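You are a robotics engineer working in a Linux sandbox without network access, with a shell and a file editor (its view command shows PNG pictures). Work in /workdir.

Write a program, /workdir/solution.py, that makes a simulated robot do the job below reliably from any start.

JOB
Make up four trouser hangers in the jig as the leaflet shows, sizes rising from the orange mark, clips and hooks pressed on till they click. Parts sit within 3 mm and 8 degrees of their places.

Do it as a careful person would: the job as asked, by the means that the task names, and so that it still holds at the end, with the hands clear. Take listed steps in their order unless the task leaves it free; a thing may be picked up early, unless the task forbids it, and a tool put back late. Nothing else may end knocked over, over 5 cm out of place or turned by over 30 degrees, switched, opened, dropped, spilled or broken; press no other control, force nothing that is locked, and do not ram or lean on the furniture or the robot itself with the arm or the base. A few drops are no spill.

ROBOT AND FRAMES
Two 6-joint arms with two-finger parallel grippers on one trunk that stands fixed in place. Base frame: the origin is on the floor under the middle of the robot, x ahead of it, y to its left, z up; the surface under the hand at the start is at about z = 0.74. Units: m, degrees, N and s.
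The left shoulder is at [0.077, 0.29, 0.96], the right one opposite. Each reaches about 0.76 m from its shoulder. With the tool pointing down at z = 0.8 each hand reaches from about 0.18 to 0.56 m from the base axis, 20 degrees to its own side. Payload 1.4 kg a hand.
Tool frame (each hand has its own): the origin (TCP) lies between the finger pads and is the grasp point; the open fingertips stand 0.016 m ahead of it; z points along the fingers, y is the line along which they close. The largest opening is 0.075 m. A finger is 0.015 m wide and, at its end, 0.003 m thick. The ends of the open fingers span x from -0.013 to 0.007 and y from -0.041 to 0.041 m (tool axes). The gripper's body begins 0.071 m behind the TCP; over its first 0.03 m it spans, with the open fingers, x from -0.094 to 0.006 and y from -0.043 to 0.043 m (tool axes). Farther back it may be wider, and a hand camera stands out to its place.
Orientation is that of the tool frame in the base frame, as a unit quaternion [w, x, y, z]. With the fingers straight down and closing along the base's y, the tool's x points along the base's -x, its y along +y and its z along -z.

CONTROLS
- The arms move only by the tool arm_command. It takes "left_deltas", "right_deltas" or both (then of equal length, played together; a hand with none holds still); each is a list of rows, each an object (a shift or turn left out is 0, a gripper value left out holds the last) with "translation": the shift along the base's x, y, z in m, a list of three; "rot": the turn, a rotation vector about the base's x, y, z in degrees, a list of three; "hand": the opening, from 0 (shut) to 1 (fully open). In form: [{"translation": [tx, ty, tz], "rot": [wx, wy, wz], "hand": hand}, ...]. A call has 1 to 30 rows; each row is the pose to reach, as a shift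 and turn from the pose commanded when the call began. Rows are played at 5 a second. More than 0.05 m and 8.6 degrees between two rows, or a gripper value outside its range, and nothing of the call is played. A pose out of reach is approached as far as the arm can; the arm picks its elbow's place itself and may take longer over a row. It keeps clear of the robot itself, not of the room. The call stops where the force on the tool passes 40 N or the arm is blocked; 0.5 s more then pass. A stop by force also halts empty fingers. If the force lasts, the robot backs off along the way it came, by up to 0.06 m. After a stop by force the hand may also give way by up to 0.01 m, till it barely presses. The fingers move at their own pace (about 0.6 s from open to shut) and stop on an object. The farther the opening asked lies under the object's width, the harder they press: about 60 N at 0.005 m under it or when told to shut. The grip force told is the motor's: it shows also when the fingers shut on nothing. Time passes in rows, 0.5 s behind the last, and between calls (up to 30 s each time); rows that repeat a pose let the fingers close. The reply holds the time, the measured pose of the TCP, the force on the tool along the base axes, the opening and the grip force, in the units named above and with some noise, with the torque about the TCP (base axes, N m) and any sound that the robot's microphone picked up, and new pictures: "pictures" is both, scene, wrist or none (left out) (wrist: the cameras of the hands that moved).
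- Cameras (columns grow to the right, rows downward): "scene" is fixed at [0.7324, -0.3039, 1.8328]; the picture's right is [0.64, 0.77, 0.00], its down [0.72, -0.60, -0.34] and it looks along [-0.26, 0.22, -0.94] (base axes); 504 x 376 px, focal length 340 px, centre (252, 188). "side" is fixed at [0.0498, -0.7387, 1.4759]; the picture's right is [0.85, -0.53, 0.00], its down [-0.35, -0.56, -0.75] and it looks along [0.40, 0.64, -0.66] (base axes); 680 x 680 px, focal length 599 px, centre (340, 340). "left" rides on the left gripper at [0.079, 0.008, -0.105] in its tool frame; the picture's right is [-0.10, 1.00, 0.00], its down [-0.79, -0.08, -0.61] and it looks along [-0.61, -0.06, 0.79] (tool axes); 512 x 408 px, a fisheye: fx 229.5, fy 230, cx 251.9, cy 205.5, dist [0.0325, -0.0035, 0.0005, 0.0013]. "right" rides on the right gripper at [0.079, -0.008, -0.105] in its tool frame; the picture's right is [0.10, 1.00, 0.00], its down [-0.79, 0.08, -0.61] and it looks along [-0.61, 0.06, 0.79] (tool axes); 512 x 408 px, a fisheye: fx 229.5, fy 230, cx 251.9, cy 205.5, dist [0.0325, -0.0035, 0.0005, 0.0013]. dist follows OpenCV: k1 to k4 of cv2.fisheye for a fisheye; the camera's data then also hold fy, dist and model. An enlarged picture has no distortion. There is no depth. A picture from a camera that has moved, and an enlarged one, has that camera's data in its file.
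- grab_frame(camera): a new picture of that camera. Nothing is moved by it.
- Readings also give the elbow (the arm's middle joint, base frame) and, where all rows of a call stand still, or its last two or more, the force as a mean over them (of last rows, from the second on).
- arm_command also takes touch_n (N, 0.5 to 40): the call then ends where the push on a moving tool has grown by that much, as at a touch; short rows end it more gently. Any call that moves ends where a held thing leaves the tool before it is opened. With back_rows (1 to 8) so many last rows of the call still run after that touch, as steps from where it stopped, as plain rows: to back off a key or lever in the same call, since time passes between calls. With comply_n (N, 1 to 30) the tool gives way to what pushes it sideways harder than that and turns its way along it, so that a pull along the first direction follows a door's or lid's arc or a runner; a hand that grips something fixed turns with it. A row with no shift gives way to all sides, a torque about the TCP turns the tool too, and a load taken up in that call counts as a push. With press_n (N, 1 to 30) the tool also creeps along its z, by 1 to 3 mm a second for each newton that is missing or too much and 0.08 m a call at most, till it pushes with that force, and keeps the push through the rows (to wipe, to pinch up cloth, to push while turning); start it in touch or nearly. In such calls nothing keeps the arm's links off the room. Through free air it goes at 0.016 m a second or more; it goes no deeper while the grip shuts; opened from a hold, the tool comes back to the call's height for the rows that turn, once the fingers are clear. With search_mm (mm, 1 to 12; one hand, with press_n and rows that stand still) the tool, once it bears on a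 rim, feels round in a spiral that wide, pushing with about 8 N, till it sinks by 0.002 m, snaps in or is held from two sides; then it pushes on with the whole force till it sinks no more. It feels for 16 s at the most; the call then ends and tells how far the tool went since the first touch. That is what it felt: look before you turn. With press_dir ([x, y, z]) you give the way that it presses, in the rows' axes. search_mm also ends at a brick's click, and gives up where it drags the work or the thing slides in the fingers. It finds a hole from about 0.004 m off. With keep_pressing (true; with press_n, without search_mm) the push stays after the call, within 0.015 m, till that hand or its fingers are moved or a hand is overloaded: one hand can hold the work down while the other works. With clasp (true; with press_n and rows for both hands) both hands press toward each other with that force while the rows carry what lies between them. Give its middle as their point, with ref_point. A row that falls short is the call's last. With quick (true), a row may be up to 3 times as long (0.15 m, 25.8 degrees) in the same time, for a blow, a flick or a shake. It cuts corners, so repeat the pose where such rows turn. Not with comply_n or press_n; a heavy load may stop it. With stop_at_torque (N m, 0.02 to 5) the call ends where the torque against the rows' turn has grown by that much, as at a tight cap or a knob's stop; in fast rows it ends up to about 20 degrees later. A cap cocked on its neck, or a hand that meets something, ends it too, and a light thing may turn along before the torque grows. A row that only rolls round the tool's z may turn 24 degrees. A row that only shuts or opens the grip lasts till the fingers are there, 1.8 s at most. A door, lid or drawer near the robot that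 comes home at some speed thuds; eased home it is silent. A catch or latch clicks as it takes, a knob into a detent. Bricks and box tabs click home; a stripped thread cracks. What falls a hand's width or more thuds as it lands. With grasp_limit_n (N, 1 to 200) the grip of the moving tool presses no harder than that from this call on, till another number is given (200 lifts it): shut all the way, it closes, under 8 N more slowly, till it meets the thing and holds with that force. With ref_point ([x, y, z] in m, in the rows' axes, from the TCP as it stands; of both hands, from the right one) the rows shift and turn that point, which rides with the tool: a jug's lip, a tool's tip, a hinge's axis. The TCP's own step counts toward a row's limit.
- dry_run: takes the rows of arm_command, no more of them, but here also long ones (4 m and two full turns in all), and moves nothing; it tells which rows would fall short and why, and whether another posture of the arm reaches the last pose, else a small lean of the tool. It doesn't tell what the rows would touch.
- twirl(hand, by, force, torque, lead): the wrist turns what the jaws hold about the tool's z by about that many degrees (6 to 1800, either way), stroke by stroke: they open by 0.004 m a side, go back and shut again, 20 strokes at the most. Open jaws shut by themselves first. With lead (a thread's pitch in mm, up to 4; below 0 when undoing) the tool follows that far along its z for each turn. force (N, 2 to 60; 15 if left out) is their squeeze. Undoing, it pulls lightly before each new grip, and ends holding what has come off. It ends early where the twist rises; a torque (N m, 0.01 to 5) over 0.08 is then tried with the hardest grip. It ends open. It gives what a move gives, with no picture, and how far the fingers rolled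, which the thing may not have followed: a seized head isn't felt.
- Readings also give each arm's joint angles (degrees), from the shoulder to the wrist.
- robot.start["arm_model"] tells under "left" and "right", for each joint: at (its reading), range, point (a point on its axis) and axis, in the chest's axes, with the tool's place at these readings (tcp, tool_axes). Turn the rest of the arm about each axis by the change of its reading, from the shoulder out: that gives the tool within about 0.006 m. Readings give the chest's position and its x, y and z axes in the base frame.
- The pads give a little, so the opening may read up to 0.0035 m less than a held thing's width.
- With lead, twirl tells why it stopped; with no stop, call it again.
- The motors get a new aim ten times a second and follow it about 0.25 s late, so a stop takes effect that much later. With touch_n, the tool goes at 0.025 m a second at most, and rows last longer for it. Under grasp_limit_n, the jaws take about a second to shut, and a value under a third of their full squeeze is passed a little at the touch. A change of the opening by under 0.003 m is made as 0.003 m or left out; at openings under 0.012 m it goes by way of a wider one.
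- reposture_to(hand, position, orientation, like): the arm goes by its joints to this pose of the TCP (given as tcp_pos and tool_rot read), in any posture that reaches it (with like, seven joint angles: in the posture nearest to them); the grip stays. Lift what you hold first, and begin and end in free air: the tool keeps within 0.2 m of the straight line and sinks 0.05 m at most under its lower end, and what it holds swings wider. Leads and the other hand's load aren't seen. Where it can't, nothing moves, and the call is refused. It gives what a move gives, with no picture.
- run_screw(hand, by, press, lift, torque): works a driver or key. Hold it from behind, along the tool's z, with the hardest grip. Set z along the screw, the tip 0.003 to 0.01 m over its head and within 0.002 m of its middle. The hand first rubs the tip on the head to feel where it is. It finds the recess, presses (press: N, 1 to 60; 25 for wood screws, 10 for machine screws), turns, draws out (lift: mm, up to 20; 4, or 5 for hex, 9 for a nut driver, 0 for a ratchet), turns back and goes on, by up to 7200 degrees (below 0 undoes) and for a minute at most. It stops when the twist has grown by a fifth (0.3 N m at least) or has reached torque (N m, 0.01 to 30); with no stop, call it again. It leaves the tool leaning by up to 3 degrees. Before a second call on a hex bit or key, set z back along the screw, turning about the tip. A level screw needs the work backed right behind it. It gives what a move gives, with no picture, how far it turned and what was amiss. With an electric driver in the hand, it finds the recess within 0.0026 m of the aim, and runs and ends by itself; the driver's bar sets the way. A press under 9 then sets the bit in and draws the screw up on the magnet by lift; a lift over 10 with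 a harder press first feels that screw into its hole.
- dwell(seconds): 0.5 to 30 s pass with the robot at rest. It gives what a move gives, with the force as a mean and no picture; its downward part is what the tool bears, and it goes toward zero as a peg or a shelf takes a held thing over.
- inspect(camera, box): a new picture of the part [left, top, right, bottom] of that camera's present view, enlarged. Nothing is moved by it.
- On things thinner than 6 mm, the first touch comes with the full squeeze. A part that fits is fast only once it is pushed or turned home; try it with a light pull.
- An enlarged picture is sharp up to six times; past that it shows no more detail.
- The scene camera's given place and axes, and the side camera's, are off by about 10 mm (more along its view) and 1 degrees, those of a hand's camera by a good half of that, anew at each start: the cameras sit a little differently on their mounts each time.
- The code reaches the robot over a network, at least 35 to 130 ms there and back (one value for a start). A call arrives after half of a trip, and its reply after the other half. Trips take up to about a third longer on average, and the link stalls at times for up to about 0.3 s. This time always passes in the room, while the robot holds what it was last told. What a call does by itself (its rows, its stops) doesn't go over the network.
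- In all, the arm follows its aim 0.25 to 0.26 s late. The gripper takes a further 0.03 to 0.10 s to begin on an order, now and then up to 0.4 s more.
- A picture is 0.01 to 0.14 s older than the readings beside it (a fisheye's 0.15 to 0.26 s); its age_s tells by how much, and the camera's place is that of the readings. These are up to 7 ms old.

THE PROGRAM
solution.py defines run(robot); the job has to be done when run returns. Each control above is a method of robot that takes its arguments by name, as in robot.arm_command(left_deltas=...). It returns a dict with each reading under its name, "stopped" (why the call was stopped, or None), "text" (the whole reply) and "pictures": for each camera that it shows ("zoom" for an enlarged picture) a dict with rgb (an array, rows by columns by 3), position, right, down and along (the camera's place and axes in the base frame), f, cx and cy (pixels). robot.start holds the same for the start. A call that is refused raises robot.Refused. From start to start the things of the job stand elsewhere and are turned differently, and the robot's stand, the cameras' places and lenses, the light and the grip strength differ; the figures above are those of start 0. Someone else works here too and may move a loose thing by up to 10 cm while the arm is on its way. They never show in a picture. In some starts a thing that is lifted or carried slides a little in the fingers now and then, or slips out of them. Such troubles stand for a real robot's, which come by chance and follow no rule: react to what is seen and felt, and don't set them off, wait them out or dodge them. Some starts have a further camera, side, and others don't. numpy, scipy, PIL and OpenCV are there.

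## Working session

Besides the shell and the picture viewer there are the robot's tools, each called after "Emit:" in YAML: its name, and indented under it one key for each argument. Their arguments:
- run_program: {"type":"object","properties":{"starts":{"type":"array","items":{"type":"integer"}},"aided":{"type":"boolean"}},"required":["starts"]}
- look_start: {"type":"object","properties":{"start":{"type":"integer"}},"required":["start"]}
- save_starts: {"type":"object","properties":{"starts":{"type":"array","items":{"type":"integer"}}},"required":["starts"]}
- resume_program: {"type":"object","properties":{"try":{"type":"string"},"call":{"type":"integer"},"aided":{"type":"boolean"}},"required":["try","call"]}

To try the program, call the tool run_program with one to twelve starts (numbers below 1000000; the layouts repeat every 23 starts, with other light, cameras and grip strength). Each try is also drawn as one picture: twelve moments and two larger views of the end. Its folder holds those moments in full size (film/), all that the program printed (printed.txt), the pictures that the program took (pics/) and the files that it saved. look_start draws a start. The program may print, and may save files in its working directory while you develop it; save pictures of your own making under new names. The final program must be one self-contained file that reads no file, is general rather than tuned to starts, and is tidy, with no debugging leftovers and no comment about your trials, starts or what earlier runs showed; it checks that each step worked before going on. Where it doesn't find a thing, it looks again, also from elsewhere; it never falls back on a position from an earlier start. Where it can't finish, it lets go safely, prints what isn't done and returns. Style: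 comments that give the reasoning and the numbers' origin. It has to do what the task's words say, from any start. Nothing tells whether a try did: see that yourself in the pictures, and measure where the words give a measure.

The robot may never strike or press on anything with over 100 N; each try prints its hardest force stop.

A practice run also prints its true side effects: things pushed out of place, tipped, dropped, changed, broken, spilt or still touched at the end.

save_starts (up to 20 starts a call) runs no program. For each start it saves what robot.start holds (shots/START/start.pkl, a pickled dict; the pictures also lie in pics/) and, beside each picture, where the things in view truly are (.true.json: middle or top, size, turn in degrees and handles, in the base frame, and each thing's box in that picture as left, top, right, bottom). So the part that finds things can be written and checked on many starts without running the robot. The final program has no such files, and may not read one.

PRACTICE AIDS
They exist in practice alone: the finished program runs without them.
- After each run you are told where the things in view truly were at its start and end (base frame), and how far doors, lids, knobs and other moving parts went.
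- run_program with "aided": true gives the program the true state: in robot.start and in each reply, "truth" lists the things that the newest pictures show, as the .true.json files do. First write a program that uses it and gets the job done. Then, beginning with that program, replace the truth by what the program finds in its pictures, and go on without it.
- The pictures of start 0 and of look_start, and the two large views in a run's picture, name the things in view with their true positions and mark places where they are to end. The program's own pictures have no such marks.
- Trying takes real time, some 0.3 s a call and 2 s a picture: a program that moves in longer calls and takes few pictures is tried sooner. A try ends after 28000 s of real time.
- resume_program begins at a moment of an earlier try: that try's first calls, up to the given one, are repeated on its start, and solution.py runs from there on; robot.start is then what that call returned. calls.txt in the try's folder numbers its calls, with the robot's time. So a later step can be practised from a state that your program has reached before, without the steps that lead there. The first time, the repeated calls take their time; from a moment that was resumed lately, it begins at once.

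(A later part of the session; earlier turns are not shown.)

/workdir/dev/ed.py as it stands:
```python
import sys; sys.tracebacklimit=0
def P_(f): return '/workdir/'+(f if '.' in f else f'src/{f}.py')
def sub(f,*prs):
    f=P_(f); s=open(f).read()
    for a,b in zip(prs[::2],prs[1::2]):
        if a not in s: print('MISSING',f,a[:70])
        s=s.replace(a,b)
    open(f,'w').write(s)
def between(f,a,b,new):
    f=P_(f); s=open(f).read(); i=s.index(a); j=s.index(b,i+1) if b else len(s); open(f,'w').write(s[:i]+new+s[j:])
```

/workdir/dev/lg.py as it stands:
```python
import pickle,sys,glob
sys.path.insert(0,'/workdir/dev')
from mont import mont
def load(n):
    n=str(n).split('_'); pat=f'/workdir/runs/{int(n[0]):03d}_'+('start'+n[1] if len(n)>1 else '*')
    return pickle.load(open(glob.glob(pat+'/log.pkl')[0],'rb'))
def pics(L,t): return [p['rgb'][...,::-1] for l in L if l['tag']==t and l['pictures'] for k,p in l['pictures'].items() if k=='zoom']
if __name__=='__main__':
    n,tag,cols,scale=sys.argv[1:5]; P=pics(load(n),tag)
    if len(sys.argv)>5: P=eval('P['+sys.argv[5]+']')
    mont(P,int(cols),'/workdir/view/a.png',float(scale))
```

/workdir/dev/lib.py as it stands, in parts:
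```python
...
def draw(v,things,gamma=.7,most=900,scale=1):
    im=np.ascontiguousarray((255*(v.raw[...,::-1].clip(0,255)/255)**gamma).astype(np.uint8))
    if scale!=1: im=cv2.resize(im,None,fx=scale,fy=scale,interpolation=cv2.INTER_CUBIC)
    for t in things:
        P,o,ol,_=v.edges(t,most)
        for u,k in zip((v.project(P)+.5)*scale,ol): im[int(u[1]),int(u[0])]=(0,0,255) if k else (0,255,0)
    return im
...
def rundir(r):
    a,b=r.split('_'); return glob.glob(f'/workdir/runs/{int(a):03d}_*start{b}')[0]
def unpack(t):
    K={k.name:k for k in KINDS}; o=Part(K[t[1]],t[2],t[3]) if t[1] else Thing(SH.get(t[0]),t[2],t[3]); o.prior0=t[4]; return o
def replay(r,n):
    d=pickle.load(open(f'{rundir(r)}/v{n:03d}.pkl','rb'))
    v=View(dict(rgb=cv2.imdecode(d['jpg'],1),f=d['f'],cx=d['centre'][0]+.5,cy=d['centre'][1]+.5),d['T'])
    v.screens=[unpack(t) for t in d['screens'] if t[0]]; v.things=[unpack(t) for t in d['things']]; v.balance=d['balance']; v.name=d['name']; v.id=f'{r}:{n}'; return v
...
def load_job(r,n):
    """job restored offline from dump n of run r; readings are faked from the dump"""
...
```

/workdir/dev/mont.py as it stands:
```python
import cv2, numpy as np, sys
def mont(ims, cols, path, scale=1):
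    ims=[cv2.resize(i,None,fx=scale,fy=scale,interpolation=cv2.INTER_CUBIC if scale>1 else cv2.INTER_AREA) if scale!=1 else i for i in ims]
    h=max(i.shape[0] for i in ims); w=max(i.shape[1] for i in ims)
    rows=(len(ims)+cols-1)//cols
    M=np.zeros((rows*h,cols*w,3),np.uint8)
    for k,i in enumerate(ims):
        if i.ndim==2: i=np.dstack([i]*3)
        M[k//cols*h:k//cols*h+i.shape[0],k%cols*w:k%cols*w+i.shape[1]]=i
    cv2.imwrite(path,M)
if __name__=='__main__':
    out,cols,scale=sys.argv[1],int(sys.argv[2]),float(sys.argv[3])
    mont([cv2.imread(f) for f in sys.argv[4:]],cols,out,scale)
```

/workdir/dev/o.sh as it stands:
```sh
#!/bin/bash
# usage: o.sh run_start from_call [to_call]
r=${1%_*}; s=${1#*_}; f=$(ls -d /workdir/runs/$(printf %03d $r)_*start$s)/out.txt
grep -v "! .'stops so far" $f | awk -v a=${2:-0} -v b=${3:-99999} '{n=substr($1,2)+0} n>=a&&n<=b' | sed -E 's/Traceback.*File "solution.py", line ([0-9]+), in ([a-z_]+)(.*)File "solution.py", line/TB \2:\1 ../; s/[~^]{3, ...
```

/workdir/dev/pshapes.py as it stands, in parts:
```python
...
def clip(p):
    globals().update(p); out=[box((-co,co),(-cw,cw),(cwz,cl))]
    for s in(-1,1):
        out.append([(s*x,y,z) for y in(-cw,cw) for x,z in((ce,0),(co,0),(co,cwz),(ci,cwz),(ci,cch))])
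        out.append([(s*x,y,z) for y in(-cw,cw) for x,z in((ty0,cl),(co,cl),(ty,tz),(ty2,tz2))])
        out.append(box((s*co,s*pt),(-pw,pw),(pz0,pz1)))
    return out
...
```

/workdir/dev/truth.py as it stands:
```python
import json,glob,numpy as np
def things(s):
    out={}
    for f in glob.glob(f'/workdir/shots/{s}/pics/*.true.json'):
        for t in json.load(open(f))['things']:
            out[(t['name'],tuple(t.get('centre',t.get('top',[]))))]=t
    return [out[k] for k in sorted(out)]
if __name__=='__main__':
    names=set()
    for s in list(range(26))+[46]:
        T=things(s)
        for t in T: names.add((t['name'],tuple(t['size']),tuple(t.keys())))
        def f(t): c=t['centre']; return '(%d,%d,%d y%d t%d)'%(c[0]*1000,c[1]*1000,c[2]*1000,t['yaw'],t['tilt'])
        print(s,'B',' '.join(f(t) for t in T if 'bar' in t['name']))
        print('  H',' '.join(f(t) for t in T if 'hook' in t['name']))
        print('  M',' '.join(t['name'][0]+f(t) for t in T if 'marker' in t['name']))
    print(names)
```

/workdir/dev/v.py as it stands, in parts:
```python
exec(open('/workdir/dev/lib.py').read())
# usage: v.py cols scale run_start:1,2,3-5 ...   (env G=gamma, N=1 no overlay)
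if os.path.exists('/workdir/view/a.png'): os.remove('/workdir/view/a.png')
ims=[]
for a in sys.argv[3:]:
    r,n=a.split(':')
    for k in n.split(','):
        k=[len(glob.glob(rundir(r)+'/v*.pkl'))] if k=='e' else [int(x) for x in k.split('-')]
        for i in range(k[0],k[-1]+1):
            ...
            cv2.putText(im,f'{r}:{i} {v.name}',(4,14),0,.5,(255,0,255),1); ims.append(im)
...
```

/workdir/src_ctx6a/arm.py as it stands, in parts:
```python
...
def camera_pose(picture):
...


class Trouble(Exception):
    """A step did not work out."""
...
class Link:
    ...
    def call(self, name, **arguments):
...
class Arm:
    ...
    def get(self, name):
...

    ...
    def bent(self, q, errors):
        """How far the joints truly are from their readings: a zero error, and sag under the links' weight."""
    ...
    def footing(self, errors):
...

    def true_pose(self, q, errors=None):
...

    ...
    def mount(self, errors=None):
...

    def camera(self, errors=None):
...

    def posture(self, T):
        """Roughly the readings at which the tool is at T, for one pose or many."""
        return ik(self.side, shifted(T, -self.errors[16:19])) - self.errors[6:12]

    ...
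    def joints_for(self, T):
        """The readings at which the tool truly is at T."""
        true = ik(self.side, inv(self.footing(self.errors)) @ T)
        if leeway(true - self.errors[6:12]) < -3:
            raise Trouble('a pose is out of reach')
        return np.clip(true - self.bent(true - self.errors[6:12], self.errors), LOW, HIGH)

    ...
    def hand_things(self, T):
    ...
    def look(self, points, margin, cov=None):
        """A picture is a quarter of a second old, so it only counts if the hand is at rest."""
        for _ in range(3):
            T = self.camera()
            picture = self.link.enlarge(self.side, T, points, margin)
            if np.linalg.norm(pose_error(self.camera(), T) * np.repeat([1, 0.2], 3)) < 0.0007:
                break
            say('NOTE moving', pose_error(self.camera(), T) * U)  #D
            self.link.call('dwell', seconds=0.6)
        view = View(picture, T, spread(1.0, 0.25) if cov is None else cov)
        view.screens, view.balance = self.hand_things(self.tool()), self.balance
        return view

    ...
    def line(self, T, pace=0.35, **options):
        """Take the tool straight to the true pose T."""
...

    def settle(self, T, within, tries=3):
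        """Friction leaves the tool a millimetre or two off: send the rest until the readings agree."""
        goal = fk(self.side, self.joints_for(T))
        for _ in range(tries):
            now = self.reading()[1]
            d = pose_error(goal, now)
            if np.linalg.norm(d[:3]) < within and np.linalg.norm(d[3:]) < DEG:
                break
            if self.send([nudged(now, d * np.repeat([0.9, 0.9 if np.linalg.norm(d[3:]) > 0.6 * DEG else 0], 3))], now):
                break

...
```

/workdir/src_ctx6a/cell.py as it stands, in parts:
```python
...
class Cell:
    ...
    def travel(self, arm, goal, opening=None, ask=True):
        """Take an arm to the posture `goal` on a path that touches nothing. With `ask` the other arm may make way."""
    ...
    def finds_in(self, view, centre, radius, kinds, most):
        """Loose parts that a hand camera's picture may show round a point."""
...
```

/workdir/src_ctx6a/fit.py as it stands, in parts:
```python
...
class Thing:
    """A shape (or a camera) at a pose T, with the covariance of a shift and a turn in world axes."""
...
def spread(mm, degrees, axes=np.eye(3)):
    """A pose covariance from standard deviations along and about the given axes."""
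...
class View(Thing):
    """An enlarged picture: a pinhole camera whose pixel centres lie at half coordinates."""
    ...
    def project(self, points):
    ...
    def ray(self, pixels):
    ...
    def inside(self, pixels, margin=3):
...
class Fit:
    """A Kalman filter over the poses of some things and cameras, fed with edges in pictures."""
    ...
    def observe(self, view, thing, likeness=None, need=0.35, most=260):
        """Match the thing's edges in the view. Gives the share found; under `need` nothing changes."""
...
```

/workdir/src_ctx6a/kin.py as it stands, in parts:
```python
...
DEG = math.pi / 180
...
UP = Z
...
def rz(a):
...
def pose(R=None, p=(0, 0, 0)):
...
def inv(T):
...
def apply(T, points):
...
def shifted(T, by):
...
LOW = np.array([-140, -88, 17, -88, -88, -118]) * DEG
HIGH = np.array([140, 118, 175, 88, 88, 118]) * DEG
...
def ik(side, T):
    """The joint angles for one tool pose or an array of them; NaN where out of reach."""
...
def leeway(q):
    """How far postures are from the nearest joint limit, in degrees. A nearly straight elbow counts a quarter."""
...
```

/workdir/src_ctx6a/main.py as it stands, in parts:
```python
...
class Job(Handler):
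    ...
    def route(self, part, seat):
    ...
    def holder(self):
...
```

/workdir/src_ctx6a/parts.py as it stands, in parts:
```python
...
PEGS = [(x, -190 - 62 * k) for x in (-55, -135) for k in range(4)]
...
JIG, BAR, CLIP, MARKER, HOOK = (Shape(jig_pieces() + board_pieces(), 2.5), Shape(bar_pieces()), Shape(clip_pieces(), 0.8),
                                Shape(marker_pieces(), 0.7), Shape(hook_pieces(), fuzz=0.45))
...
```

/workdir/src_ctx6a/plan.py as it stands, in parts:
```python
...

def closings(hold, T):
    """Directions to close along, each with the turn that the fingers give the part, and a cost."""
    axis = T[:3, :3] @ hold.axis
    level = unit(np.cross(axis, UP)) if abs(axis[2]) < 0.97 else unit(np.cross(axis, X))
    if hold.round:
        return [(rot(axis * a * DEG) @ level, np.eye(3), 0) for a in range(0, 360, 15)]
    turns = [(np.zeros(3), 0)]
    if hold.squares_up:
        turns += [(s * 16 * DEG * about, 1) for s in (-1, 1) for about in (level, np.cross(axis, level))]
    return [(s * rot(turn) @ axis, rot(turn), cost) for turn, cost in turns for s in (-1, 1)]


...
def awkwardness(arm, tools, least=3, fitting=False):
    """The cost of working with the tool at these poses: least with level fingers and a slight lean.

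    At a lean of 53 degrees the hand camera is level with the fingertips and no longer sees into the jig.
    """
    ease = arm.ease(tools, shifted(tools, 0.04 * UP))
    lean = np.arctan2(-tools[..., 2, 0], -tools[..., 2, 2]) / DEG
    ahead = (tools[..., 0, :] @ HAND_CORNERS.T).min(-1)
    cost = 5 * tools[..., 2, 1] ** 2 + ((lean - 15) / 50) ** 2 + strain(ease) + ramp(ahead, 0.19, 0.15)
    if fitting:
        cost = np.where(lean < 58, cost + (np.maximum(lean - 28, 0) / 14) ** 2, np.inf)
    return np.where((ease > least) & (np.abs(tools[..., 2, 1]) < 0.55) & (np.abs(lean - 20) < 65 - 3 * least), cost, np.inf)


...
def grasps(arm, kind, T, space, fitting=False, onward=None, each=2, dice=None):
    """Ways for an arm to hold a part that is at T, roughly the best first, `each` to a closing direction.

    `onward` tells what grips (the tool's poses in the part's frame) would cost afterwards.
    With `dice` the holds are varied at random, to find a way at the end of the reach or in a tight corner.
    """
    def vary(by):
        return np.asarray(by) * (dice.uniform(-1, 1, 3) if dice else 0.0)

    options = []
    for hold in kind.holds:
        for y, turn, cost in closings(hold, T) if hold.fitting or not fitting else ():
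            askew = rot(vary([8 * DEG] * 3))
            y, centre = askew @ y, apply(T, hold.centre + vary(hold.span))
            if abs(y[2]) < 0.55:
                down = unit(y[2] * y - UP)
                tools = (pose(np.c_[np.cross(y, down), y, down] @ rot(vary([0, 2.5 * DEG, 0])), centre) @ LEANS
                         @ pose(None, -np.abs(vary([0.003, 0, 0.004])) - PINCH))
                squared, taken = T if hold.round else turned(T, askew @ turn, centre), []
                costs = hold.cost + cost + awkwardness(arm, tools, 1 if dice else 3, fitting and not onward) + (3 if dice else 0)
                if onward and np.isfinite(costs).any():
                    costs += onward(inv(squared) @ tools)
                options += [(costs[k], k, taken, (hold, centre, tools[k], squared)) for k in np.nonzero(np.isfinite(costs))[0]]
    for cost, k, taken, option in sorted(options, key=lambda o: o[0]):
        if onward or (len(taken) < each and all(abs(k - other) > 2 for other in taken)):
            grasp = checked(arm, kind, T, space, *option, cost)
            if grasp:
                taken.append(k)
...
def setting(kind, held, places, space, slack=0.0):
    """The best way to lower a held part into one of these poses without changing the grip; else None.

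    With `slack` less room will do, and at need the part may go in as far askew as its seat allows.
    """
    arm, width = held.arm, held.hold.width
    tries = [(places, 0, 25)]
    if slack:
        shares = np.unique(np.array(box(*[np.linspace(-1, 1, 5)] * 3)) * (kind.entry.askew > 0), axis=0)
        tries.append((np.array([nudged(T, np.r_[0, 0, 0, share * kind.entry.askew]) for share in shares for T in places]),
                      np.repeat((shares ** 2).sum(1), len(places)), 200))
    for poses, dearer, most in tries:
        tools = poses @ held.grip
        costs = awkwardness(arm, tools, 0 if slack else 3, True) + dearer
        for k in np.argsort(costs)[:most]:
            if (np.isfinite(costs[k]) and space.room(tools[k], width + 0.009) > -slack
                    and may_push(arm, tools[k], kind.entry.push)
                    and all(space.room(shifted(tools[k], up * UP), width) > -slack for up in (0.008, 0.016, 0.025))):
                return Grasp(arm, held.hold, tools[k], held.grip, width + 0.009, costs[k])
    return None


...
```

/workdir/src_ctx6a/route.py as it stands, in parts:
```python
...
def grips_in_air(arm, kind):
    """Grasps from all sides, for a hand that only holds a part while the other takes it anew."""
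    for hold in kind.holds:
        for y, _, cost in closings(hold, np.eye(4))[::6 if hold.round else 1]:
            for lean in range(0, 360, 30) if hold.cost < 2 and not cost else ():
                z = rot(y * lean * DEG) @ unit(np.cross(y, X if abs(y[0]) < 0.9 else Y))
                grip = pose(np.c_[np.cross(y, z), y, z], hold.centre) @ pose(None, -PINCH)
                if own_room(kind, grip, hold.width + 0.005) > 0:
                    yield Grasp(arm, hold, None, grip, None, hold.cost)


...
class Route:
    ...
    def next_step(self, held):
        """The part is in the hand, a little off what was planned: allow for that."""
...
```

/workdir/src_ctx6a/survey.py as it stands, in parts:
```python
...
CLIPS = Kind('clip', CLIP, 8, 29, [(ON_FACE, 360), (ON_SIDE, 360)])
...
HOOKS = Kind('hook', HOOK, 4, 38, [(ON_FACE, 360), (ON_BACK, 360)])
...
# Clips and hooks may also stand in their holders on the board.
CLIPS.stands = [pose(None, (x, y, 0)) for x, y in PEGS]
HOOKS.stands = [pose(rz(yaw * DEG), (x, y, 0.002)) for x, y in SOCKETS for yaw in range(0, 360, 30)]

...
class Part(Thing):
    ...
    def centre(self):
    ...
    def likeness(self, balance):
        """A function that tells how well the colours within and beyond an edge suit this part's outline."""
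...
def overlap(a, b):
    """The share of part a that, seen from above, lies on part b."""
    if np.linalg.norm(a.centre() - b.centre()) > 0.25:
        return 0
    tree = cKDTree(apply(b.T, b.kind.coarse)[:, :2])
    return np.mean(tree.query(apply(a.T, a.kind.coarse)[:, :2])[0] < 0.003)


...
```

```bash
cd /workdir; python3 dev/v.py 3 0.9 29_103:99,113,e; sed -n '1,/^class Kind/p' src/survey.py | sed -n '/^def tints/,$p' | head -120; ls runs/029_start103/pics | wc -l;  ls runs/029_start103/pics | tail -3
```

```text
def tints(rgb):
    """Log ratios red/green and green/blue, which light and shade leave alone."""
    logs = np.log(np.maximum(rgb, 0) + 6)
    return logs[..., 0] - logs[..., 1], logs[..., 1] - logs[..., 2]


def from_above(views, frame, half, pixel):
    """Pictures from one spot as a single one that looks straight down on a rectangle about `frame`.

    Rows run along the frame's x, columns along its y. Later pictures add detail to the first.
    """
    eye = apply(inv(frame), views[0].T[:3, 3])
    x, y = np.meshgrid(*(np.arange(-h, h, pixel) for h in half), indexing='ij')
    ground = apply(frame, np.dstack([x, y, np.zeros_like(x)]))
    image = None
    for view in views:
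        pixels = view.project(ground)
        rgb, shown = view.sample(view.raw, pixels).astype(np.float32), view.inside(pixels, 0)
        if image is None:
            first, image, covered = rgb, rgb.copy(), shown
        elif shown.any():
            # Each picture has its own exposure: give it the broad light of the first.
            light = [cv2.blur(a * shown[..., None], (45, 45)) + 1e-3 for a in (first, rgb)]
            image[shown] = (rgb * light[0] / light[1])[shown]
    picture = {'rgb': image, 'f': eye[2] / pixel, 'cx': (eye[1] + half[1]) / pixel + 0.5, 'cy': (eye[0] + half[0]) / pixel + 0.5}
    top = View(picture, frame @ pose(np.array([[0, 1, 0], [1, 0, 0], [0, 0, -1]]), eye))
    top.ground, top.pixel, top.covered = ground, pixel, covered
    return top


def spot_jig(view):
    """Likely poses of the jig, best first: an orange strip at the edge of a dark square."""
    top = from_above([view], pose(None, (0.45, 0, BOARD_TOP)), (0.4, 0.5), 0.002)
    redness, light = tints(top.rgb)[0] * top.covered, np.log(top.rgb[..., 0] + 6)
    u, v = np.meshgrid(*[np.arange(-190, 191, 2)] * 2, indexing='ij')
    found = []
    for yaw in np.arange(-24, 25, 3) * DEG:
        x, y = u * math.cos(yaw) + v * math.sin(yaw), np.abs(v * math.cos(yaw) - u * math.sin(yaw))
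        strip, square = np.maximum(np.abs(x + 108) - 7, y - 70), np.maximum(np.abs(x) - 115, y - 130)
        score = 0
        for image, weight, distance in ((redness, 1, strip), (light, -0.25, square)):
            inner, outer = distance < 0, (distance > 2) & (distance < 16)
            score += weight * cv2.filter2D(image, -1, (inner / inner.sum() - outer / outer.sum()).astype(np.float32))
        best = np.unravel_index(np.argmax(score), score.shape)
        found.append((score[best], pose(rz(yaw), top.ground[best])))
    return [T for _, T in sorted(found, key=lambda f: -f[0])]


def levelled(T, z):
    return pose(rz(math.atan2(T[1, 0], T[0, 0])), (*T[:2, 3], z))


def darker_inside(inside, outside):
    return 0.15 + 0.85 * ramp(np.log((outside[..., 0] + 6) / (inside[..., 0] + 6)), -0.1, 0.1)


def ground(jig, points):
    """The height of the table, the board or the jig's floor under each point."""
    local = apply(inv(jig), points)
    x, y = local[..., 0], np.abs(local[..., 1])
    return TABLE_TOP + 0.01 * ((np.abs(x + 0.02) < 0.17) & (y < 0.43)) + 0.004 * ((np.abs(x) < 0.115) & (y < 0.13))


def on_leaflet(jig, points):
    """Where a view from above shows the leaflet, whose drawings are easily taken for parts."""
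    local = apply(inv(jig), points)
    return (local[..., 0] > 0.215) & (np.abs(local[..., 1] + 0.04) < 0.26)


def colour_share(name, rgb):
    """How well colours, in which the table is grey, suit a part: 0 to 1."""
    rg, gb = tints(rgb)
    if name == 'yellow marker':
        return ramp(gb - 2.2 * np.abs(rg), 0.15, 0.4)
    if name == 'green marker':
        return ramp(-rg, 0.15, 0.35) * ramp(gb, 0, 0.15)
    if name == 'blue marker':
        return ramp(-rg, 0.15, 0.35) * ramp(-gb, 0.15, 0.3)
    if name == 'red marker':
        return ramp(rg - np.abs(gb), 0.15, 0.4)
    return ramp(np.abs(rg) + np.abs(gb), 0.6, 0.35)


def darkness(top, rgb):
    """How much darker each place is than the lightest of its surroundings, 0 to 1."""
    light = np.log(rgb[..., 0] + 6)
    size = round(0.045 / top.pixel)
    return ramp(cv2.morphologyEx(light, cv2.MORPH_CLOSE, np.ones((size, size), np.uint8)) - light, 0.25, 0.55)


def spread_out(features, count):
    """Indices of so many rows that lie far from each other."""
    chosen, gap = [], np.full(len(features), np.inf)
    for _ in range(count):
        chosen.append(int(np.argmax(gap)))
        gap = np.minimum(gap, np.linalg.norm(features - features[chosen[-1]], axis=1))
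    return chosen


def stencil(shape, R, count=40):
    """A part lying as R says, from straight above: its pose, edge points, their normals' angles, inner points."""
    corners = shape.corners @ R.T
    T = pose(R, -np.r_[(corners.min(0) + corners.max(0))[:2] / 2, corners[:, 2].min()])
    camera = View({'rgb': np.zeros((40, 40, 3)), 'f': 100, 'cx': 20, 'cy': 20}, pose(DOWN, (0.001, 0.002, 2)))
    points, out, outline, _ = camera.edges(Thing(shape, T), 600)
    angles = np.arctan2(out[:, 1], out[:, 0])
    pick = spread_out(np.c_[points[:, :2], 0.01 * np.cos(2 * angles), 0.01 * np.sin(2 * angles)], count)
    inner = (points - 0.0025 * out)[outline]
    return T, points[pick], angles[pick], inner[spread_out(inner[:, :2], 14)]


def candidates(top, kind, allowed, most):
    """The poses at which a part's stencil lies best on the edges and colours of a view from above."""
    def halved(image):
        return cv2.GaussianBlur(image.astype(np.float32), (0, 0), 1.5)[::2, ::2]

    rgb = top.rgb * top.balance
    colour = colour_share(kind.name, rgb) * (darkness(top, rgb) if kind.shape is CLIP else 1) * allowed
    xx, yy, xy = (halved((a * b).mean(2)) for a, b in ((top.dy, top.dy), (top.dx, top.dx), (top.dx, top.dy)))
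    gate = halved(cv2.dilate(colour, np.ones((5, 5)))) / (xx + yy + halved(2 * top.grain + 0.008 * rgb[..., 1]) ** 2)
476
834_zoom.png
836_zoom.json
836_zoom.png
```

View /workdir/view/a.png

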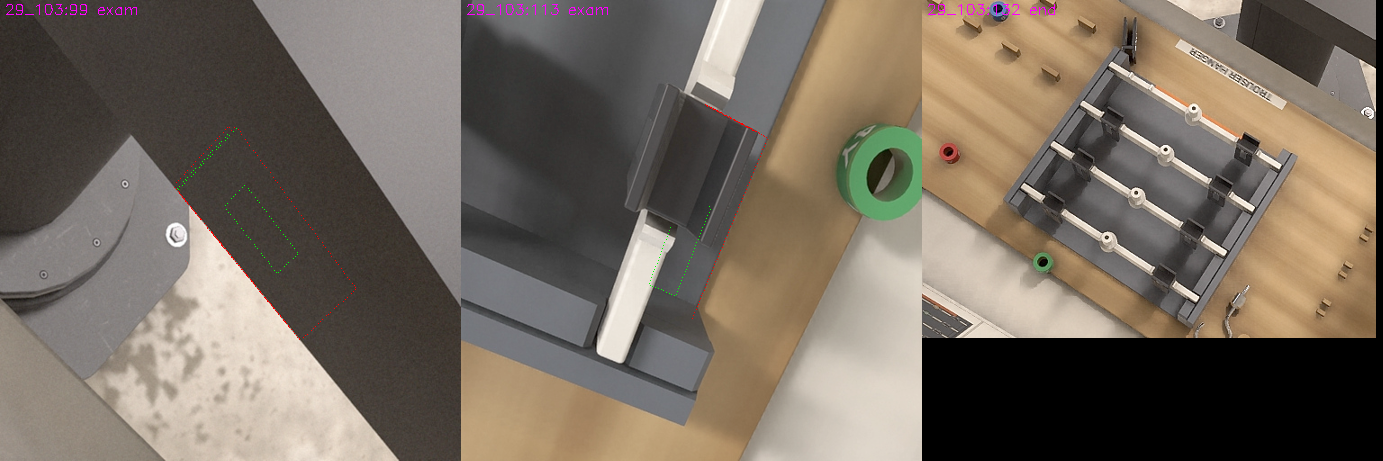

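```bash
cd /workdir; sed -n '/gate = halved/,/^class Kind/p' src/survey.py; sed -n '/^class Fit/,$p' src/fit.py; cat >> dev/lib.py <<'EOF'
import json
def hand_views(r,job,lo,hi):
    """calibrated views of the program's own zoom pictures, by picture file number"""
    for f in sorted(glob.glob(rundir(r)+'/pics/*_zoom.json'),key=lambda f:int(os.path.basename(f).split('_')[0])):
        n=int(os.path.basename(f).split('_')[0])
        if lo<=n<=hi:
            p=json.load(open(f)); p['rgb']=cv2.imread(f[:-4]+'png')[...,::-1].copy(); C=camera_pose(p)
            o=[]
            for a in job.arms:
                T=C@inv(a.nominal_mount); q=ik(a.side,T)
                if leeway(q)>-3 and p.get('camera',a.side)==a.side: o.append((a,q))
            for a,q in o:
                v=View(p,a.true_pose(q)@a.mount(),spread(1,.25)); v.screens=a.hand_things(a.true_pose(q)); v.balance=a.balance; v.n=n; v.arm=a; yield v
EOF
cat runs/029_start103/pics/834_zoom.json | tr -d ' \n' | cut -c1-500
```

```text
    gate = halved(cv2.dilate(colour, np.ones((5, 5)))) / (xx + yy + halved(2 * top.grain + 0.008 * rgb[..., 1]) ** 2)
    layers = [gate * ((xx - yy) * math.cos(a) + 2 * xy * math.sin(a)) for a in np.arange(12) * math.pi / 6] + [halved(colour)]
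    step, (rows, columns), lifted = 2 * top.pixel, gate.shape, {}
    pad, eye = round(0.13 / step), top.T[:3, 3]

    def window(layer, point):
        """The layer, shifted so that a point of the stencil falls on the stencil's origin."""
        key = layer, round(point[2] / 0.006)
        if key not in lifted:
            shrink = 1 - key[1] * 0.006 / (eye[2] - BOARD_TOP)
            warp = np.c_[shrink * np.eye(2), (1 - shrink) * top.centre / 2 + pad]
            lifted[key] = cv2.warpAffine((layers[layer] * 100).astype(np.int16), warp, (columns + 2 * pad, rows + 2 * pad))
        r, c = pad + round(point[0] / step), pad + round(point[1] / step)
        return lifted[key][r:r + rows, c:c + columns]

    best, which, poses = np.zeros(gate.shape, np.float32), np.zeros(gate.shape, int), []
    for R, span in kind.rests:
        T, points, angles, inner = stencil(kind.shape, R)
        for yaw in np.arange(0, span * DEG, 0.004 / np.linalg.norm(points[:, :2], axis=1).max()):
            turn = rz(yaw)
            edges = sum(window(round((a + yaw) * 12 / math.pi) % 12, p) for a, p in zip(angles, points @ turn.T))
            score = edges.astype(np.float32) * sum(window(12, p) for p in inner @ turn.T) / (1e4 * len(points) * len(inner))
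            which[score > best] = len(poses)
            best = np.maximum(best, score)
            poses.append(pose(turn) @ T)
    peaks = np.argwhere((best == cv2.dilate(best, np.ones((7, 7)))) & (best > 0.1))
    peaks = sorted(map(tuple, peaks), key=lambda p: -best[p])[:most]
    axes = top.T[:3, :3] @ [[0, 1, 0], [1, 0, 0], [0, 0, -1]]
    return [(best[r, c], pose(axes, top.ground[2 * r, 2 * c]) @ poses[which[r, c]]) for r, c in peaks]


class Kind:
class Fit:
    """A Kalman filter over the poses of some things and cameras, fed with edges in pictures."""

    DRAWS = np.random.default_rng(0).normal(size=(1500, 6)) * np.linspace(0, 1, 1500)[:, None] ** 0.2 * 1.4

    def __init__(self, *things):
        self.things = list(things)
        self.cov = block_diag(*(t.cov for t in things))

    def observe(self, view, thing, likeness=None, need=0.35, most=260):
        """Match the thing's edges in the view. Gives the share found; under `need` nothing changes."""
        before = [t.T for t in self.things]
        thing.prior = thing.T, thing.cov, view.T, view.cov  #D
        state, quality, self.support = np.zeros(len(self.cov)), 0.0, 0.0
        slots = [self.things.index(t) if t in self.things else None for t in (view, thing)]
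        for attempt in range(3):
            points, out, outline, ids = view.edges(thing, most)
            if len(points) < 12:
                quality = 0.0
                break
            depth = (points - view.T[:3, 3]) @ view.T[:3, 2]
            normals = out @ view.T[:3, :2]
            flat = np.linalg.norm(normals, axis=1)
            scale = view.f / depth / flat
            J = np.zeros((len(points), len(state)))
            for slot, t, sign in zip(slots, (view, thing), (-1, 1)):
                if slot is not None:
                    J[:, 6 * slot:6 * slot + 6] = sign * scale[:, None] * np.hstack([out, np.cross(points - t.T[:3, 3], out)])
            # Only six directions of the state move this thing in this view: work in those, whitened.
            values, vectors = np.linalg.eigh(self.cov)
            root = vectors * np.sqrt(np.maximum(values, 0))
            basis = root @ np.linalg.svd(J @ root, full_matrices=False)[2][:6].T
            A = J @ basis
            doubt = np.percentile(np.linalg.norm(A, axis=1), 85)
            sigma = math.hypot(0.7, thing.shape.fuzz * np.median(scale))
            reach = int(np.clip(3 * doubt if attempt == 0 else 0, 4 * sigma + 3, 90))
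            place, weight = view.steps_across(view.project(points), normals / flat[:, None], reach, outline,
                                              likeness, 3 + reach // 8)
            place = place + (J @ state)[:, None]
            share = min(1.0, 40 / len(points))
            if attempt == 0:
                blur = max(sigma, doubt / 3)
                tries = self.best_draws(A, place, weight, blur, share, reach)
                blurs = np.geomspace(blur, sigma, 9)
            else:
                tries = np.linalg.lstsq(A, J @ state, rcond=1e-9)[0][None]
                blurs = np.geomspace(2 * sigma, sigma, 5)
            z, found, trust = self.settle(tries, A, place, weight, blurs, share)
            moved = np.abs(A @ z - J @ state).max()
            state, quality = basis @ z, float(found[outline].mean() if likeness and outline.sum() > 11 else found.mean())
            for k, t in enumerate(self.things):
                t.T = nudged(before[k], state[6 * k:6 * k + 6])
            if moved < 2 and (attempt or reach < 12):
                break
        if quality < need:
            for t, T in zip(self.things, before):
                t.T = T
            return quality
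        left = np.linalg.inv(np.eye(6) + A.T @ (A * trust[:, None]))
        self.cov = self.cov - basis @ (np.eye(6) - left) @ basis.T
        self.support = found[thing.shape.telltale[ids]].sum() / (thing.shape.telltale[ids].sum() + 2)
        for k, t in enumerate(self.things):
            t.cov = self.cov[6 * k:6 * k + 6, 6 * k:6 * k + 6]
        return quality

    def best_draws(self, A, place, weight, blur, share, reach):
        """Of many poses drawn from the prior, those whose edges lie best on the picture's."""
        grid = np.arange(-reach - 1, reach + 2)
        table = np.log(0.15 + (weight[..., None] * np.exp(-0.5 * ((grid - place[..., None]) / blur) ** 2)).max(1))
        cells = np.clip(np.rint(self.DRAWS @ A.T).astype(int) + reach + 1, 0, len(grid) - 1)
        score = share * table[np.arange(len(A)), cells].sum(1) - 0.25 * (self.DRAWS ** 2).sum(1)
        return self.DRAWS[np.r_[0, np.argsort(-score)[:19]]]

    @staticmethod
    def settle(tries, A, place, weight, blurs, share):
        """Soft matching with a shrinking tolerance from each try; gives the best outcome."""
        for blur in [*blurs, blurs[-1], blurs[-1]]:
            near = weight * np.exp(-0.5 * ((place - (tries @ A.T)[..., None]) / (1.3 * blur)) ** 2)
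            total = near.sum(2) + 1e-9
            trust = share * total / (total + 0.15) / blur ** 2
            H = np.eye(6) + (A.T * trust[:, None]) @ A
            tries = np.linalg.solve(H, ((trust * (near * place).sum(2) / total) @ A)[..., None])[..., 0]
        found = near.max(2)
        k = np.argmax(share * np.log(0.15 + found).sum(1) - 0.5 * (tries ** 2).sum(1))
        return tries[k], found[k], trust[k]
{"position":[0.4263,0.3746,1.0721],"right":[-0.9771,-0.2115,-0.0233],"down":[-0.1831,0.7793,0.5993],"along":[-0.1086,0.5899,-0.8001],"f":440.8,"cx":248.0,"cy":505.2,"age_s":0.186}
```

```bash
cd /workdir/dev; cat > r4.py <<'EOF'
exec(open('/workdir/dev/lib.py').read())
say=lambda *a,**k:0
job,seat=load_job('29_103',564); c=apply(job.jig,(-.14,-.126,0.005)); ims=[]
for v in hand_views('29_103',job,520,700):
    if v.f>800 or not v.inside(v.project(c[None]),20).all(): continue
    v.cov=spread(3,.7); q=Fit(v).observe(v,Thing(JIG,job.jig),most=500)
    if q<.4: continue
    F=job.finds_in(v,c,.1,[CLIPS],10)
    print(v.n,v.arm.side,round(q,2),[(round(p.score,2),(apply(inv(job.jig),p.centre())*1000).round(),p.T[2,:3].round(1)) for p in F if np.linalg.norm(p.centre()-c)<.035])
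    im=draw(v,[p for p in F if np.linalg.norm(p.centre()-c)<.035],scale=2); u=(v.project(c[None])[0]*2).astype(int); im=np.pad(im,((150,150),(150,150),(0,0))); ims.append(im[u[1]:u[1]+300,u[0]:u[0]+300])
cv2.imwrite('../view/a.png',np.hstack(ims[:5]))
EOF
python3 r4.py
```

```text
523 left 0.6 [(0.31, array([-144., -132.,   11.]), array([-0.2,  1. , -0. ]))]
526 right 0.66 [(0.31, array([-146., -131.,   11.]), array([-0.,  1., -0.]))]
528 right 0.58 [(0.25, array([-114., -131.,   14.]), array([-0.1,  1. , -0. ])), (0.23, array([-162., -139.,   11.]), array([-0.1,  1. ,  0. ]))]
530 right 0.67 [(0.33, array([-148., -133.,    9.]), array([-1. , -0.2, -0.1]))]
654 right 0.58 [(0.27, array([-113., -131.,   14.]), array([-0.1,  1. , -0. ])), (0.24, array([-161., -139.,   11.]), array([-0.1,  1. , -0. ]))]
669 right 0.66 [(0.31, array([-146., -131.,   11.]), array([ 0.,  1., -0.]))]
674 right 0.59 [(0.31, array([-145., -131.,   11.]), array([-0.1,  1. , -0. ]))]
696 right 0.67 [(0.37, array([-145., -131.,   11.]), array([-0.1,  1. ,  0. ]))]
698 right 0.57 [(0.35, array([-144., -132.,   11.]), array([-0.2,  1. ,  0. ]))]
```

View /workdir/view/a.png

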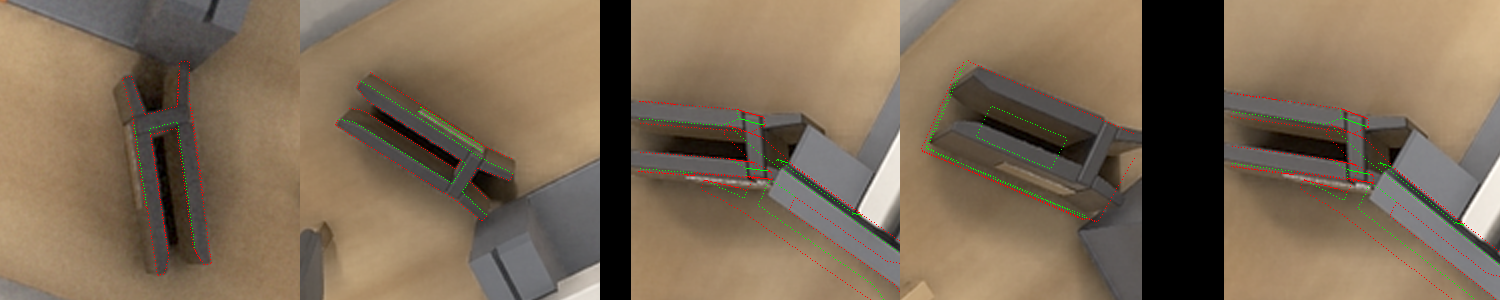

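```bash
cd /workdir/dev; cat > r5.py <<'EOF'
exec(open('/workdir/dev/lib.py').read())
import collections
C=collections.Counter()
for r in (96,98,101,102,103,104,105,106,107,108):
    r='29_%d'%r; J=pickle.load(open(sorted(glob.glob(rundir(r)+'/d*.pkl'))[0],'rb'))['jig']
    for f in sorted(glob.glob(rundir(r)+'/v*.pkl')):
        d=pickle.load(open(f,'rb'))
        if d['name']=='offer':
            p=unpack(d['things'][0]); c=apply(inv(J),p.centre()); C[(p.kind.name,round(c[0]/.11)*11,round(c[1]/.22)*22,min((10,16,24),key=lambda z:abs(z-100*c[2])))]+=1
print(sorted(C.items()))
say=lambda *a,**k:0
job,seat=load_job('29_106',760); a=job.holder(); st=job.route(a.load,seat).next_step(a.held); print(apply(inv(job.jig),apply(st.place,HOOKS.centre)),job.jig[:3,3])
a.follow=lambda path,**k:print((np.array([apply(inv(job.jig)@a.true_pose(q)@inv(a.held.grip),HOOKS.centre) for q in path[::3]])*100).round().T)
job.travel(a,a.joints_for(st.place@a.held.grip))
EOF
python3 r5.py
```

```text
[(('bar', -11, -22, 10), 1), (('bar', -11, 22, 10), 3), (('bar', -11, 22, 16), 1), (('clip', -11, -22, 10), 46), (('clip', -11, -22, 16), 6), (('clip', -11, 22, 10), 44), (('clip', -11, 22, 16), 8), (('clip', 0, -22, 10), 5), (('clip', 0, -22, 16), 2), (('clip', 0, 22, 16), 1), (('hook', -11, -22, 10), 9), (('hook', -11, -22, 16), 2), (('hook', -11, 22, 10), 13), (('hook', -11, 22, 16), 2), (('hook', 0, -22, 10), 3), (('hook', 0, 22, 10), 3), (('hook', 0, 22, 16), 1), (('hook', 0, 22, 24), 1)]
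[-0.11  0.22  0.1 ] [0.49 0.01 0.75]Traceback (most recent call last):
  File "arm.py", line 25, in call
AttributeError: 'types.SimpleNamespace' object has no attribute 'arm_command'

During handling of the above exception, another exception occurred:

Traceback (most recent call last):
  File "/workdir/dev/r5.py", line 14, in <module>
    job.travel(a,a.joints_for(st.place@a.held.grip))
    ~~~~~~~~~~^^^^^^^^^^^^^^^^^^^^^^^^^^^^^^^^^^^^^^
  File "cell.py", line 74, in travel
  File "cell.py", line 80, in stand_by
  File "cell.py", line 67, in travel
  File "arm.py", line 174, in follow
  File "arm.py", line 152, in send
  File "arm.py", line 26, in call
AttributeError: 'types.SimpleNamespace' object has no attribute 'Refused'
```

```bash
cd /workdir/dev; cat > r6.py <<'EOF'
exec(open('/workdir/dev/lib.py').read())
say=lambda *a,**k:0
f=sorted(glob.glob(rundir('29_107')+'/d*.pkl'))[0]; job,seat=load_job('29_107',int(f[-8:-4]))
top=replay('29_107',1); J=top.things[-1].T; top.screens=[]; L=[p for p in top.things[:-1] if p.kind is HOOKS]
def stands(top,J):
    o=[]
    for T in HOOKS.stands:
        part = Part(HOOKS, J @ T, spread((2, 2, 1), (1.5, 1.5, 10)))
        if top.inside(top.project(apply(part.T, HOOK.corners))).all(): part.score = 0.85 * Fit(part).observe(top, part, part.likeness(top.balance), need=0.2)
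        o.append(part)
    return o
o=stands(top,J); print((np.array([p.score for p in o])*100).round().reshape(4,12)); b=max(o,key=lambda p:p.score); print([overlap(b,p) for p in L],[overlap(p,b) for p in L])
c=apply(job.jig,(.095,.253,.03))
for v in hand_views('29_107',job,60,130):
    if v.f>800 or not v.inside(v.project(c[None]),20).all() or v.arm.side!='left': continue
    print(v.n,(np.array([p.score for p in stands(v,job.jig)])*100).round().reshape(4,12).max(1))
EOF
python3 r6.py; W=120 ./o.sh 29_107 64 130 | grep "cand\|exam" | head
```

```text
[[0. 0. 0. 0. 0. 0. 0. 0. 0. 0. 0. 0.]
 [0. 0. 0. 0. 0. 0. 0. 0. 0. 0. 0. 0.]
 [0. 0. 0. 0. 0. 0. 0. 0. 0. 0. 0. 0.]
 [0. 0. 0. 0. 0. 0. 0. 0. 0. 0. 0. 0.]]
[0, 0, 0, 0] [0, 0, 0, 0]
75 [0. 0. 0. 0.]
107 [0. 0. 0. 0.]
122 [0. 0. 0. 0.]
127 [0. 0. 0. 0.]
c64 p16 examine hook [6 4] [0 0 0] at [150.1 -375.5 4.3] [-1 0.2 -0] -3.1
c105 p17 examine bar [87 87] [-1.1 0 0.3] at [-42 290.3 10.6] [-0 -0 1] -0.7
```

```bash
cd /workdir/dev; sed -n '/^class View/,/def steps_across/p' ../src/fit.py; cat > r7.py <<'EOF'
exec(open('/workdir/dev/lib.py').read())
top=replay('29_107',1); J=top.things[-1].T; print(HOOKS.stands[12],CLIPS.stands[0][:3,3],J[:3,3])
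EOF
python3 r7.py
```

```text
class View(Thing):
    """An enlarged picture: a pinhole camera whose pixel centres lie at half coordinates."""

    def __init__(self, picture, T, cov=None):
        super().__init__(None, T, cov)
        self.f, self.centre = picture['f'], np.array([picture['cx'], picture['cy']]) - 0.5
        self.raw = np.asarray(picture['rgb'], np.float32)
        self.rgb = cv2.GaussianBlur(self.raw, (0, 0), 0.9)
        self.size = np.array(self.rgb.shape[1::-1])
        self.dx = cv2.Sobel(self.rgb, -1, 1, 0, scale=1 / 8)
        self.dy = cv2.Sobel(self.rgb, -1, 0, 1, scale=1 / 8)
        self.grain = float(np.median(np.abs(self.dx.mean(2)))) + 0.05
        self.screens = []

    def project(self, points):
        c = apply(inv(self.T), points)
        return self.centre + self.f * c[..., :2] / np.maximum(c[..., 2:], 1e-4)

    def ray(self, pixels):
        flat = (np.asarray(pixels, float) - self.centre) / self.f
        return np.concatenate([flat, np.ones(flat.shape[:-1] + (1,))], -1) @ self.T[:3, :3].T

    def inside(self, pixels, margin=3):
        return np.all((pixels > margin) & (pixels < self.size - 1 - margin), -1)

    def sample(self, image, pixels):
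        pixels = np.asarray(pixels, np.float32)
        if pixels.ndim == 2:
            return self.sample(image, pixels[None])[0]
        return cv2.remap(image, pixels[..., 0], pixels[..., 1], cv2.INTER_LINEAR, borderMode=cv2.BORDER_REPLICATE)

    def hidden(self, points, but=None):
        out = np.zeros(len(points), bool)
        for screen in self.screens:
            if screen is not but:
                back = inv(screen.T)
                out |= screen.shape.first_hit(apply(back, self.T[:3, 3]), apply(back, points), 3e-4) < 0.995
        return out

    def edges(self, thing, most):
        """Visible edge points of a thing: place, outward normal of the sight plane, is it outline."""
        s, eye = thing.shape, apply(inv(thing.T), self.T[:3, 3])
        facing = np.einsum('esk,ek->es', s.faces, eye - s.points) > 0
        ids = np.nonzero((facing[:, 0] != facing[:, 1]) | (facing.all(1) & s.sharp))[0]
        ids = ids[self.inside(self.project(apply(thing.T, s.points[ids])))]
        ids = thinned(ids, 2 * most)
        sight = s.points[ids] - eye
        far = np.linalg.norm(sight, axis=1)
        out = np.cross(s.along[ids], sight)
        across = np.linalg.norm(out, axis=1) + 1e-12
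        out *= (np.where((out * s.faces[ids].sum(1)).sum(1) < 0, -1, 1) / across)[:, None]
        points = apply(thing.T, s.points[ids])
        seen = (s.first_hit(eye, s.points[ids], 5e-5) > 1 - 3e-4 / far) & (across > 0.3 * far)
        keep = thinned(np.nonzero(seen & ~self.hidden(points, thing))[0], most)
        outline = np.isinf(s.first_hit(eye, s.points[ids[keep]] + 4e-4 * out[keep]))
        return points[keep], out[keep] @ thing.T[:3, :3].T, outline, ids[keep]

    def steps_across(self, pixels, normals, reach, outline, likeness, keep=6):
[[  1.  -0.   0.  95.]
 [  0.   1.   0. 253.]
 [  0.   0.   1.   0.]
 [  0.   0.   0.   1.]] [ -55. -190.    0.] [ 0.5  -0.07  0.75]
```

```bash
cd /workdir; cat > /tmp/e1.py <<'EOF'
exec(open('/workdir/dev/ed.py').read())
# --- survey
sub('survey',"CLIPS.stands = [pose(None, (x, y, 0)) for x, y in PEGS]","CLIPS.stands = [pose(None, (x / 1000, y / 1000, 0)) for x, y in PEGS]",
    "pose(rz(yaw * DEG), (x, y, 0.002))","pose(rz(yaw * DEG), (x / 1000, y / 1000, 0.002))",
    '''    """The share of part a that, seen from above, lies on part b."""''','''    """The share of part a that takes the same place as part b. Heights, which are less sure, count little."""''',
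    '''    tree = cKDTree(apply(b.T, b.kind.coarse)[:, :2])
    return np.mean(tree.query(apply(a.T, a.kind.coarse)[:, :2])[0] < 0.003)''','''    first, second = (apply(p.T, p.kind.coarse) * [1, 1, 0.15] for p in (a, b))
    return np.mean(cKDTree(second).query(first)[0] < 0.003)''')
sub('fit','''    def ray(self, pixels):
        flat = (np.asarray(pixels, float) - self.centre) / self.f
        return np.concatenate([flat, np.ones(flat.shape[:-1] + (1,))], -1) @ self.T[:3, :3].T

''','')
# --- plan
sub('plan',"def closings(hold, T):","def closings(hold, T, may_turn=False):","    if hold.squares_up:\n","    if hold.squares_up and may_turn:\n",
    "    options = []\n    for hold in kind.holds:\n        for y, turn, cost in closings(hold, T) if","    options, seated = [], fitting and not onward\n    for hold in kind.holds:\n        for y, turn, cost in closings(hold, T, not seated) if",
    "1 if dice else 3, fitting and not onward)","1 if dice else 3, seated)",
    "shifted(tools, 0.04 * UP))","shifted(tools, (0.046 if fitting else 0.04) * UP))",
    "awkwardness(arm, tools, 0 if slack else 3, True)","awkwardness(arm, tools, 1.8 if slack else 3, True)")
sub('route',"for y, _, cost in closings(hold, np.eye(4))","for y, _, _ in closings(hold, np.eye(4))","if hold.cost < 2 and not cost else ()","if hold.cost < 2 else ()")
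# --- arm
sub('arm',"ik(self.side, shifted(T, -self.errors[16:19])) - self.errors[6:12]","ik(self.side, inv(self.footing(self.errors)) @ T) - self.errors[6:12]",
 '''        true = ik(self.side, inv(self.footing(self.errors)) @ T)
        if leeway(true - self.errors[6:12]) < -3:
            raise Trouble('a pose is out of reach')
        return np.clip(true - self.bent(true - self.errors[6:12], self.errors), LOW, HIGH)''','''        q = self.posture(T)
        if leeway(q) < -3:
            raise Trouble('a pose is out of reach')
        return np.clip(q + self.errors[6:12] - self.bent(q, self.errors), LOW, HIGH)''',
 '''            T = self.camera()
            picture =''','''            T = self.camera()
            time.sleep(0.3)
            picture =''',
 '''            self.link.call('dwell', seconds=0.6)\n''','',
 '''    def settle(self, T, within''','''    def reach(self, T):
        """Like `line`, but slowly and no farther than to a touch. Tells whether the way was free."""
        try:
            self.line(T, touch_n=15)
        except Trouble:
            return False
        return True

    def settle(self, T, within''',
 '''            if np.linalg.norm(d[:3]) < within and np.linalg.norm(d[3:]) < DEG:
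                break''','''            # Friction alone shows as up to 12 N; beyond that the tool bears on something.
            if np.linalg.norm(d[:3]) < within and np.linalg.norm(d[3:]) < DEG or np.linalg.norm(self.get('wrist_force')) > 12:
                break''')
EOF
python3 /tmp/e1.py; sed -n 1,22p src/kin.py; cd dev; python3 r6.py; grep -n "owner" ../src/*.py
```

```text
"""Makes up four trouser hangers in the jig, in the leaflet's order: bars, left clips, right clips, size markers, hooks.

The arms' readings are some millimetres and degrees off, while a hook's pin has half a millimetre of play. So the
program knows the shapes of the jig, the parts and its own fingers, and fits their edges to pictures: first to
calibrate each arm against the jig, then to see each part where it lies, in the fingers and in its seat.
A small planner chooses the grasps. A part that lies the wrong way goes from hand to hand, or is laid down anew.

Lengths are in metres and angles in radians, unless a name or a comment says mm or degrees. Poses are 4 x 4 matrices.
"""
import contextlib
import itertools
import math

import cv2
import numpy as np
from scipy.linalg import block_diag
from scipy.spatial import ConvexHull, cKDTree
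from scipy.spatial.distance import cdist
from scipy.spatial.transform import Rotation

# ---------------------------------------------------------------- poses
DEG = math.pi / 180
[[ 9. 10. 10.  9. 10. 12. 10. 11. 12. 11. 11. 11.]
 [39. 38. 14. 15. 15. 32. 33. 15. 15. 16. 16. 38.]
 [ 7.  8.  8.  8.  8.  9.  7.  9.  9.  8.  8.  7.]
 [15. 12. 13. 14. 12. 17. 16. 12. 14. 14. 15. 17.]]
[np.float64(0.0), np.float64(0.0), np.float64(0.0), 0] [np.float64(0.0), np.float64(0.0), np.float64(0.0), 0]
75 [ 0. 52.  0.  0.]
107 [13. 46. 25. 20.]
122 [ 0. 41.  0.  0.]
127 [ 0.  0. 10.  0.]
../src/fit.py:40:        self.points, self.along, self.owner = rows[:, :3], rows[:, 3:6], rows[:, 12].astype(int)
```

```bash
cd /workdir; cat > dev/r8.py <<'EOF'
import glob,re,sys,numpy as np,collections
J=[];T=collections.defaultdict(list);P=collections.defaultdict(list)
for f in sorted(glob.glob('/workdir/runs/0%s_start*/out.txt'%sys.argv[1])):
    on=False
    for l in open(f):
        on|='===' in l; w=l.split(); n=[float(x) for x in re.findall(r'-?\d+\.?\d*',' '.join(w[2:]))]; r=f.split('/')[3][9:]
        if not on: continue
        if w[2]=='jig':
            J.append((n[0],n[-1]))
            if n[0]<.45 or n[-1]>16: print(r,l.strip())
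        if w[2]=='target':
            T[w[3]=='bar'].append(max(n[:2]))
            if max(n[:2])<45 and r!='105': print(r,l.strip())
        if w[2] in('pre','offer'): P[w[2],re.findall('bar|clip|marker|hook',l)[0]].append(n[2:5])
        if 'moving' in l: print(r,l.strip())
print(len(J),np.percentile(J,[5,50,95],axis=0).T)
for k,v in P.items(): print(k,len(v),np.round(np.mean(v,0),1),np.round(np.std(v,0),1))
EOF
python3 dev/r8.py 29
```

```text
104 c798 p174 target red marker [44 44] [0 -0.8 -0] [0 -0.2 -0]
105 c405 p92 jig left 0.79 [1 -2.4 4.2 -0.4 -0.9 0.2] 26
105 c584 p121 jig right 0.4 [-0.7 -0.7 -0.3 0.1 -0.1 0.1] 1
105 c594 p125 jig right 0.4 [-0.8 -0.2 0.1 -0.1 -0 0.2] 1
106 c586 p125 jig right 0.42 [0.2 0.6 0.5 -0.1 0.1 0] 0
107 c1175 p222 jig left 0.1 [0 0 0 0 0 0] 0
107 c1177 p224 target green marker [0 0] [0 0 0] [0 0 0]
96 c555 p121 jig left 0.83 [-5.5 6.1 -3.8 0.2 -0 0.3] 46
163 [[0.46 0.68 0.8 ]
 [0.   1.   3.  ]]
('pre', 'clip') 106 [ 0.6 -0.  -0.3] [1.2 1.  0.8]
('pre', 'bar') 42 [ 0.6 -0.4  0.3] [1.2 0.9 0.7]
('offer', 'clip') 112 [-0.4 -1.  -0. ] [1.4 3.1 1.9]
('pre', 'hook') 33 [0.5 0.1 0.3] [1.1 1.7 0.6]
('pre', 'marker') 22 [0.2 0.5 0.3] [1.1 0.9 0.8]
('offer', 'hook') 34 [-0.6  0.1  0.6] [1.5 2.6 1.4]
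('offer', 'bar') 5 [ 1.5  0.3 -0.3] [1.4 1.7 1.4]
```

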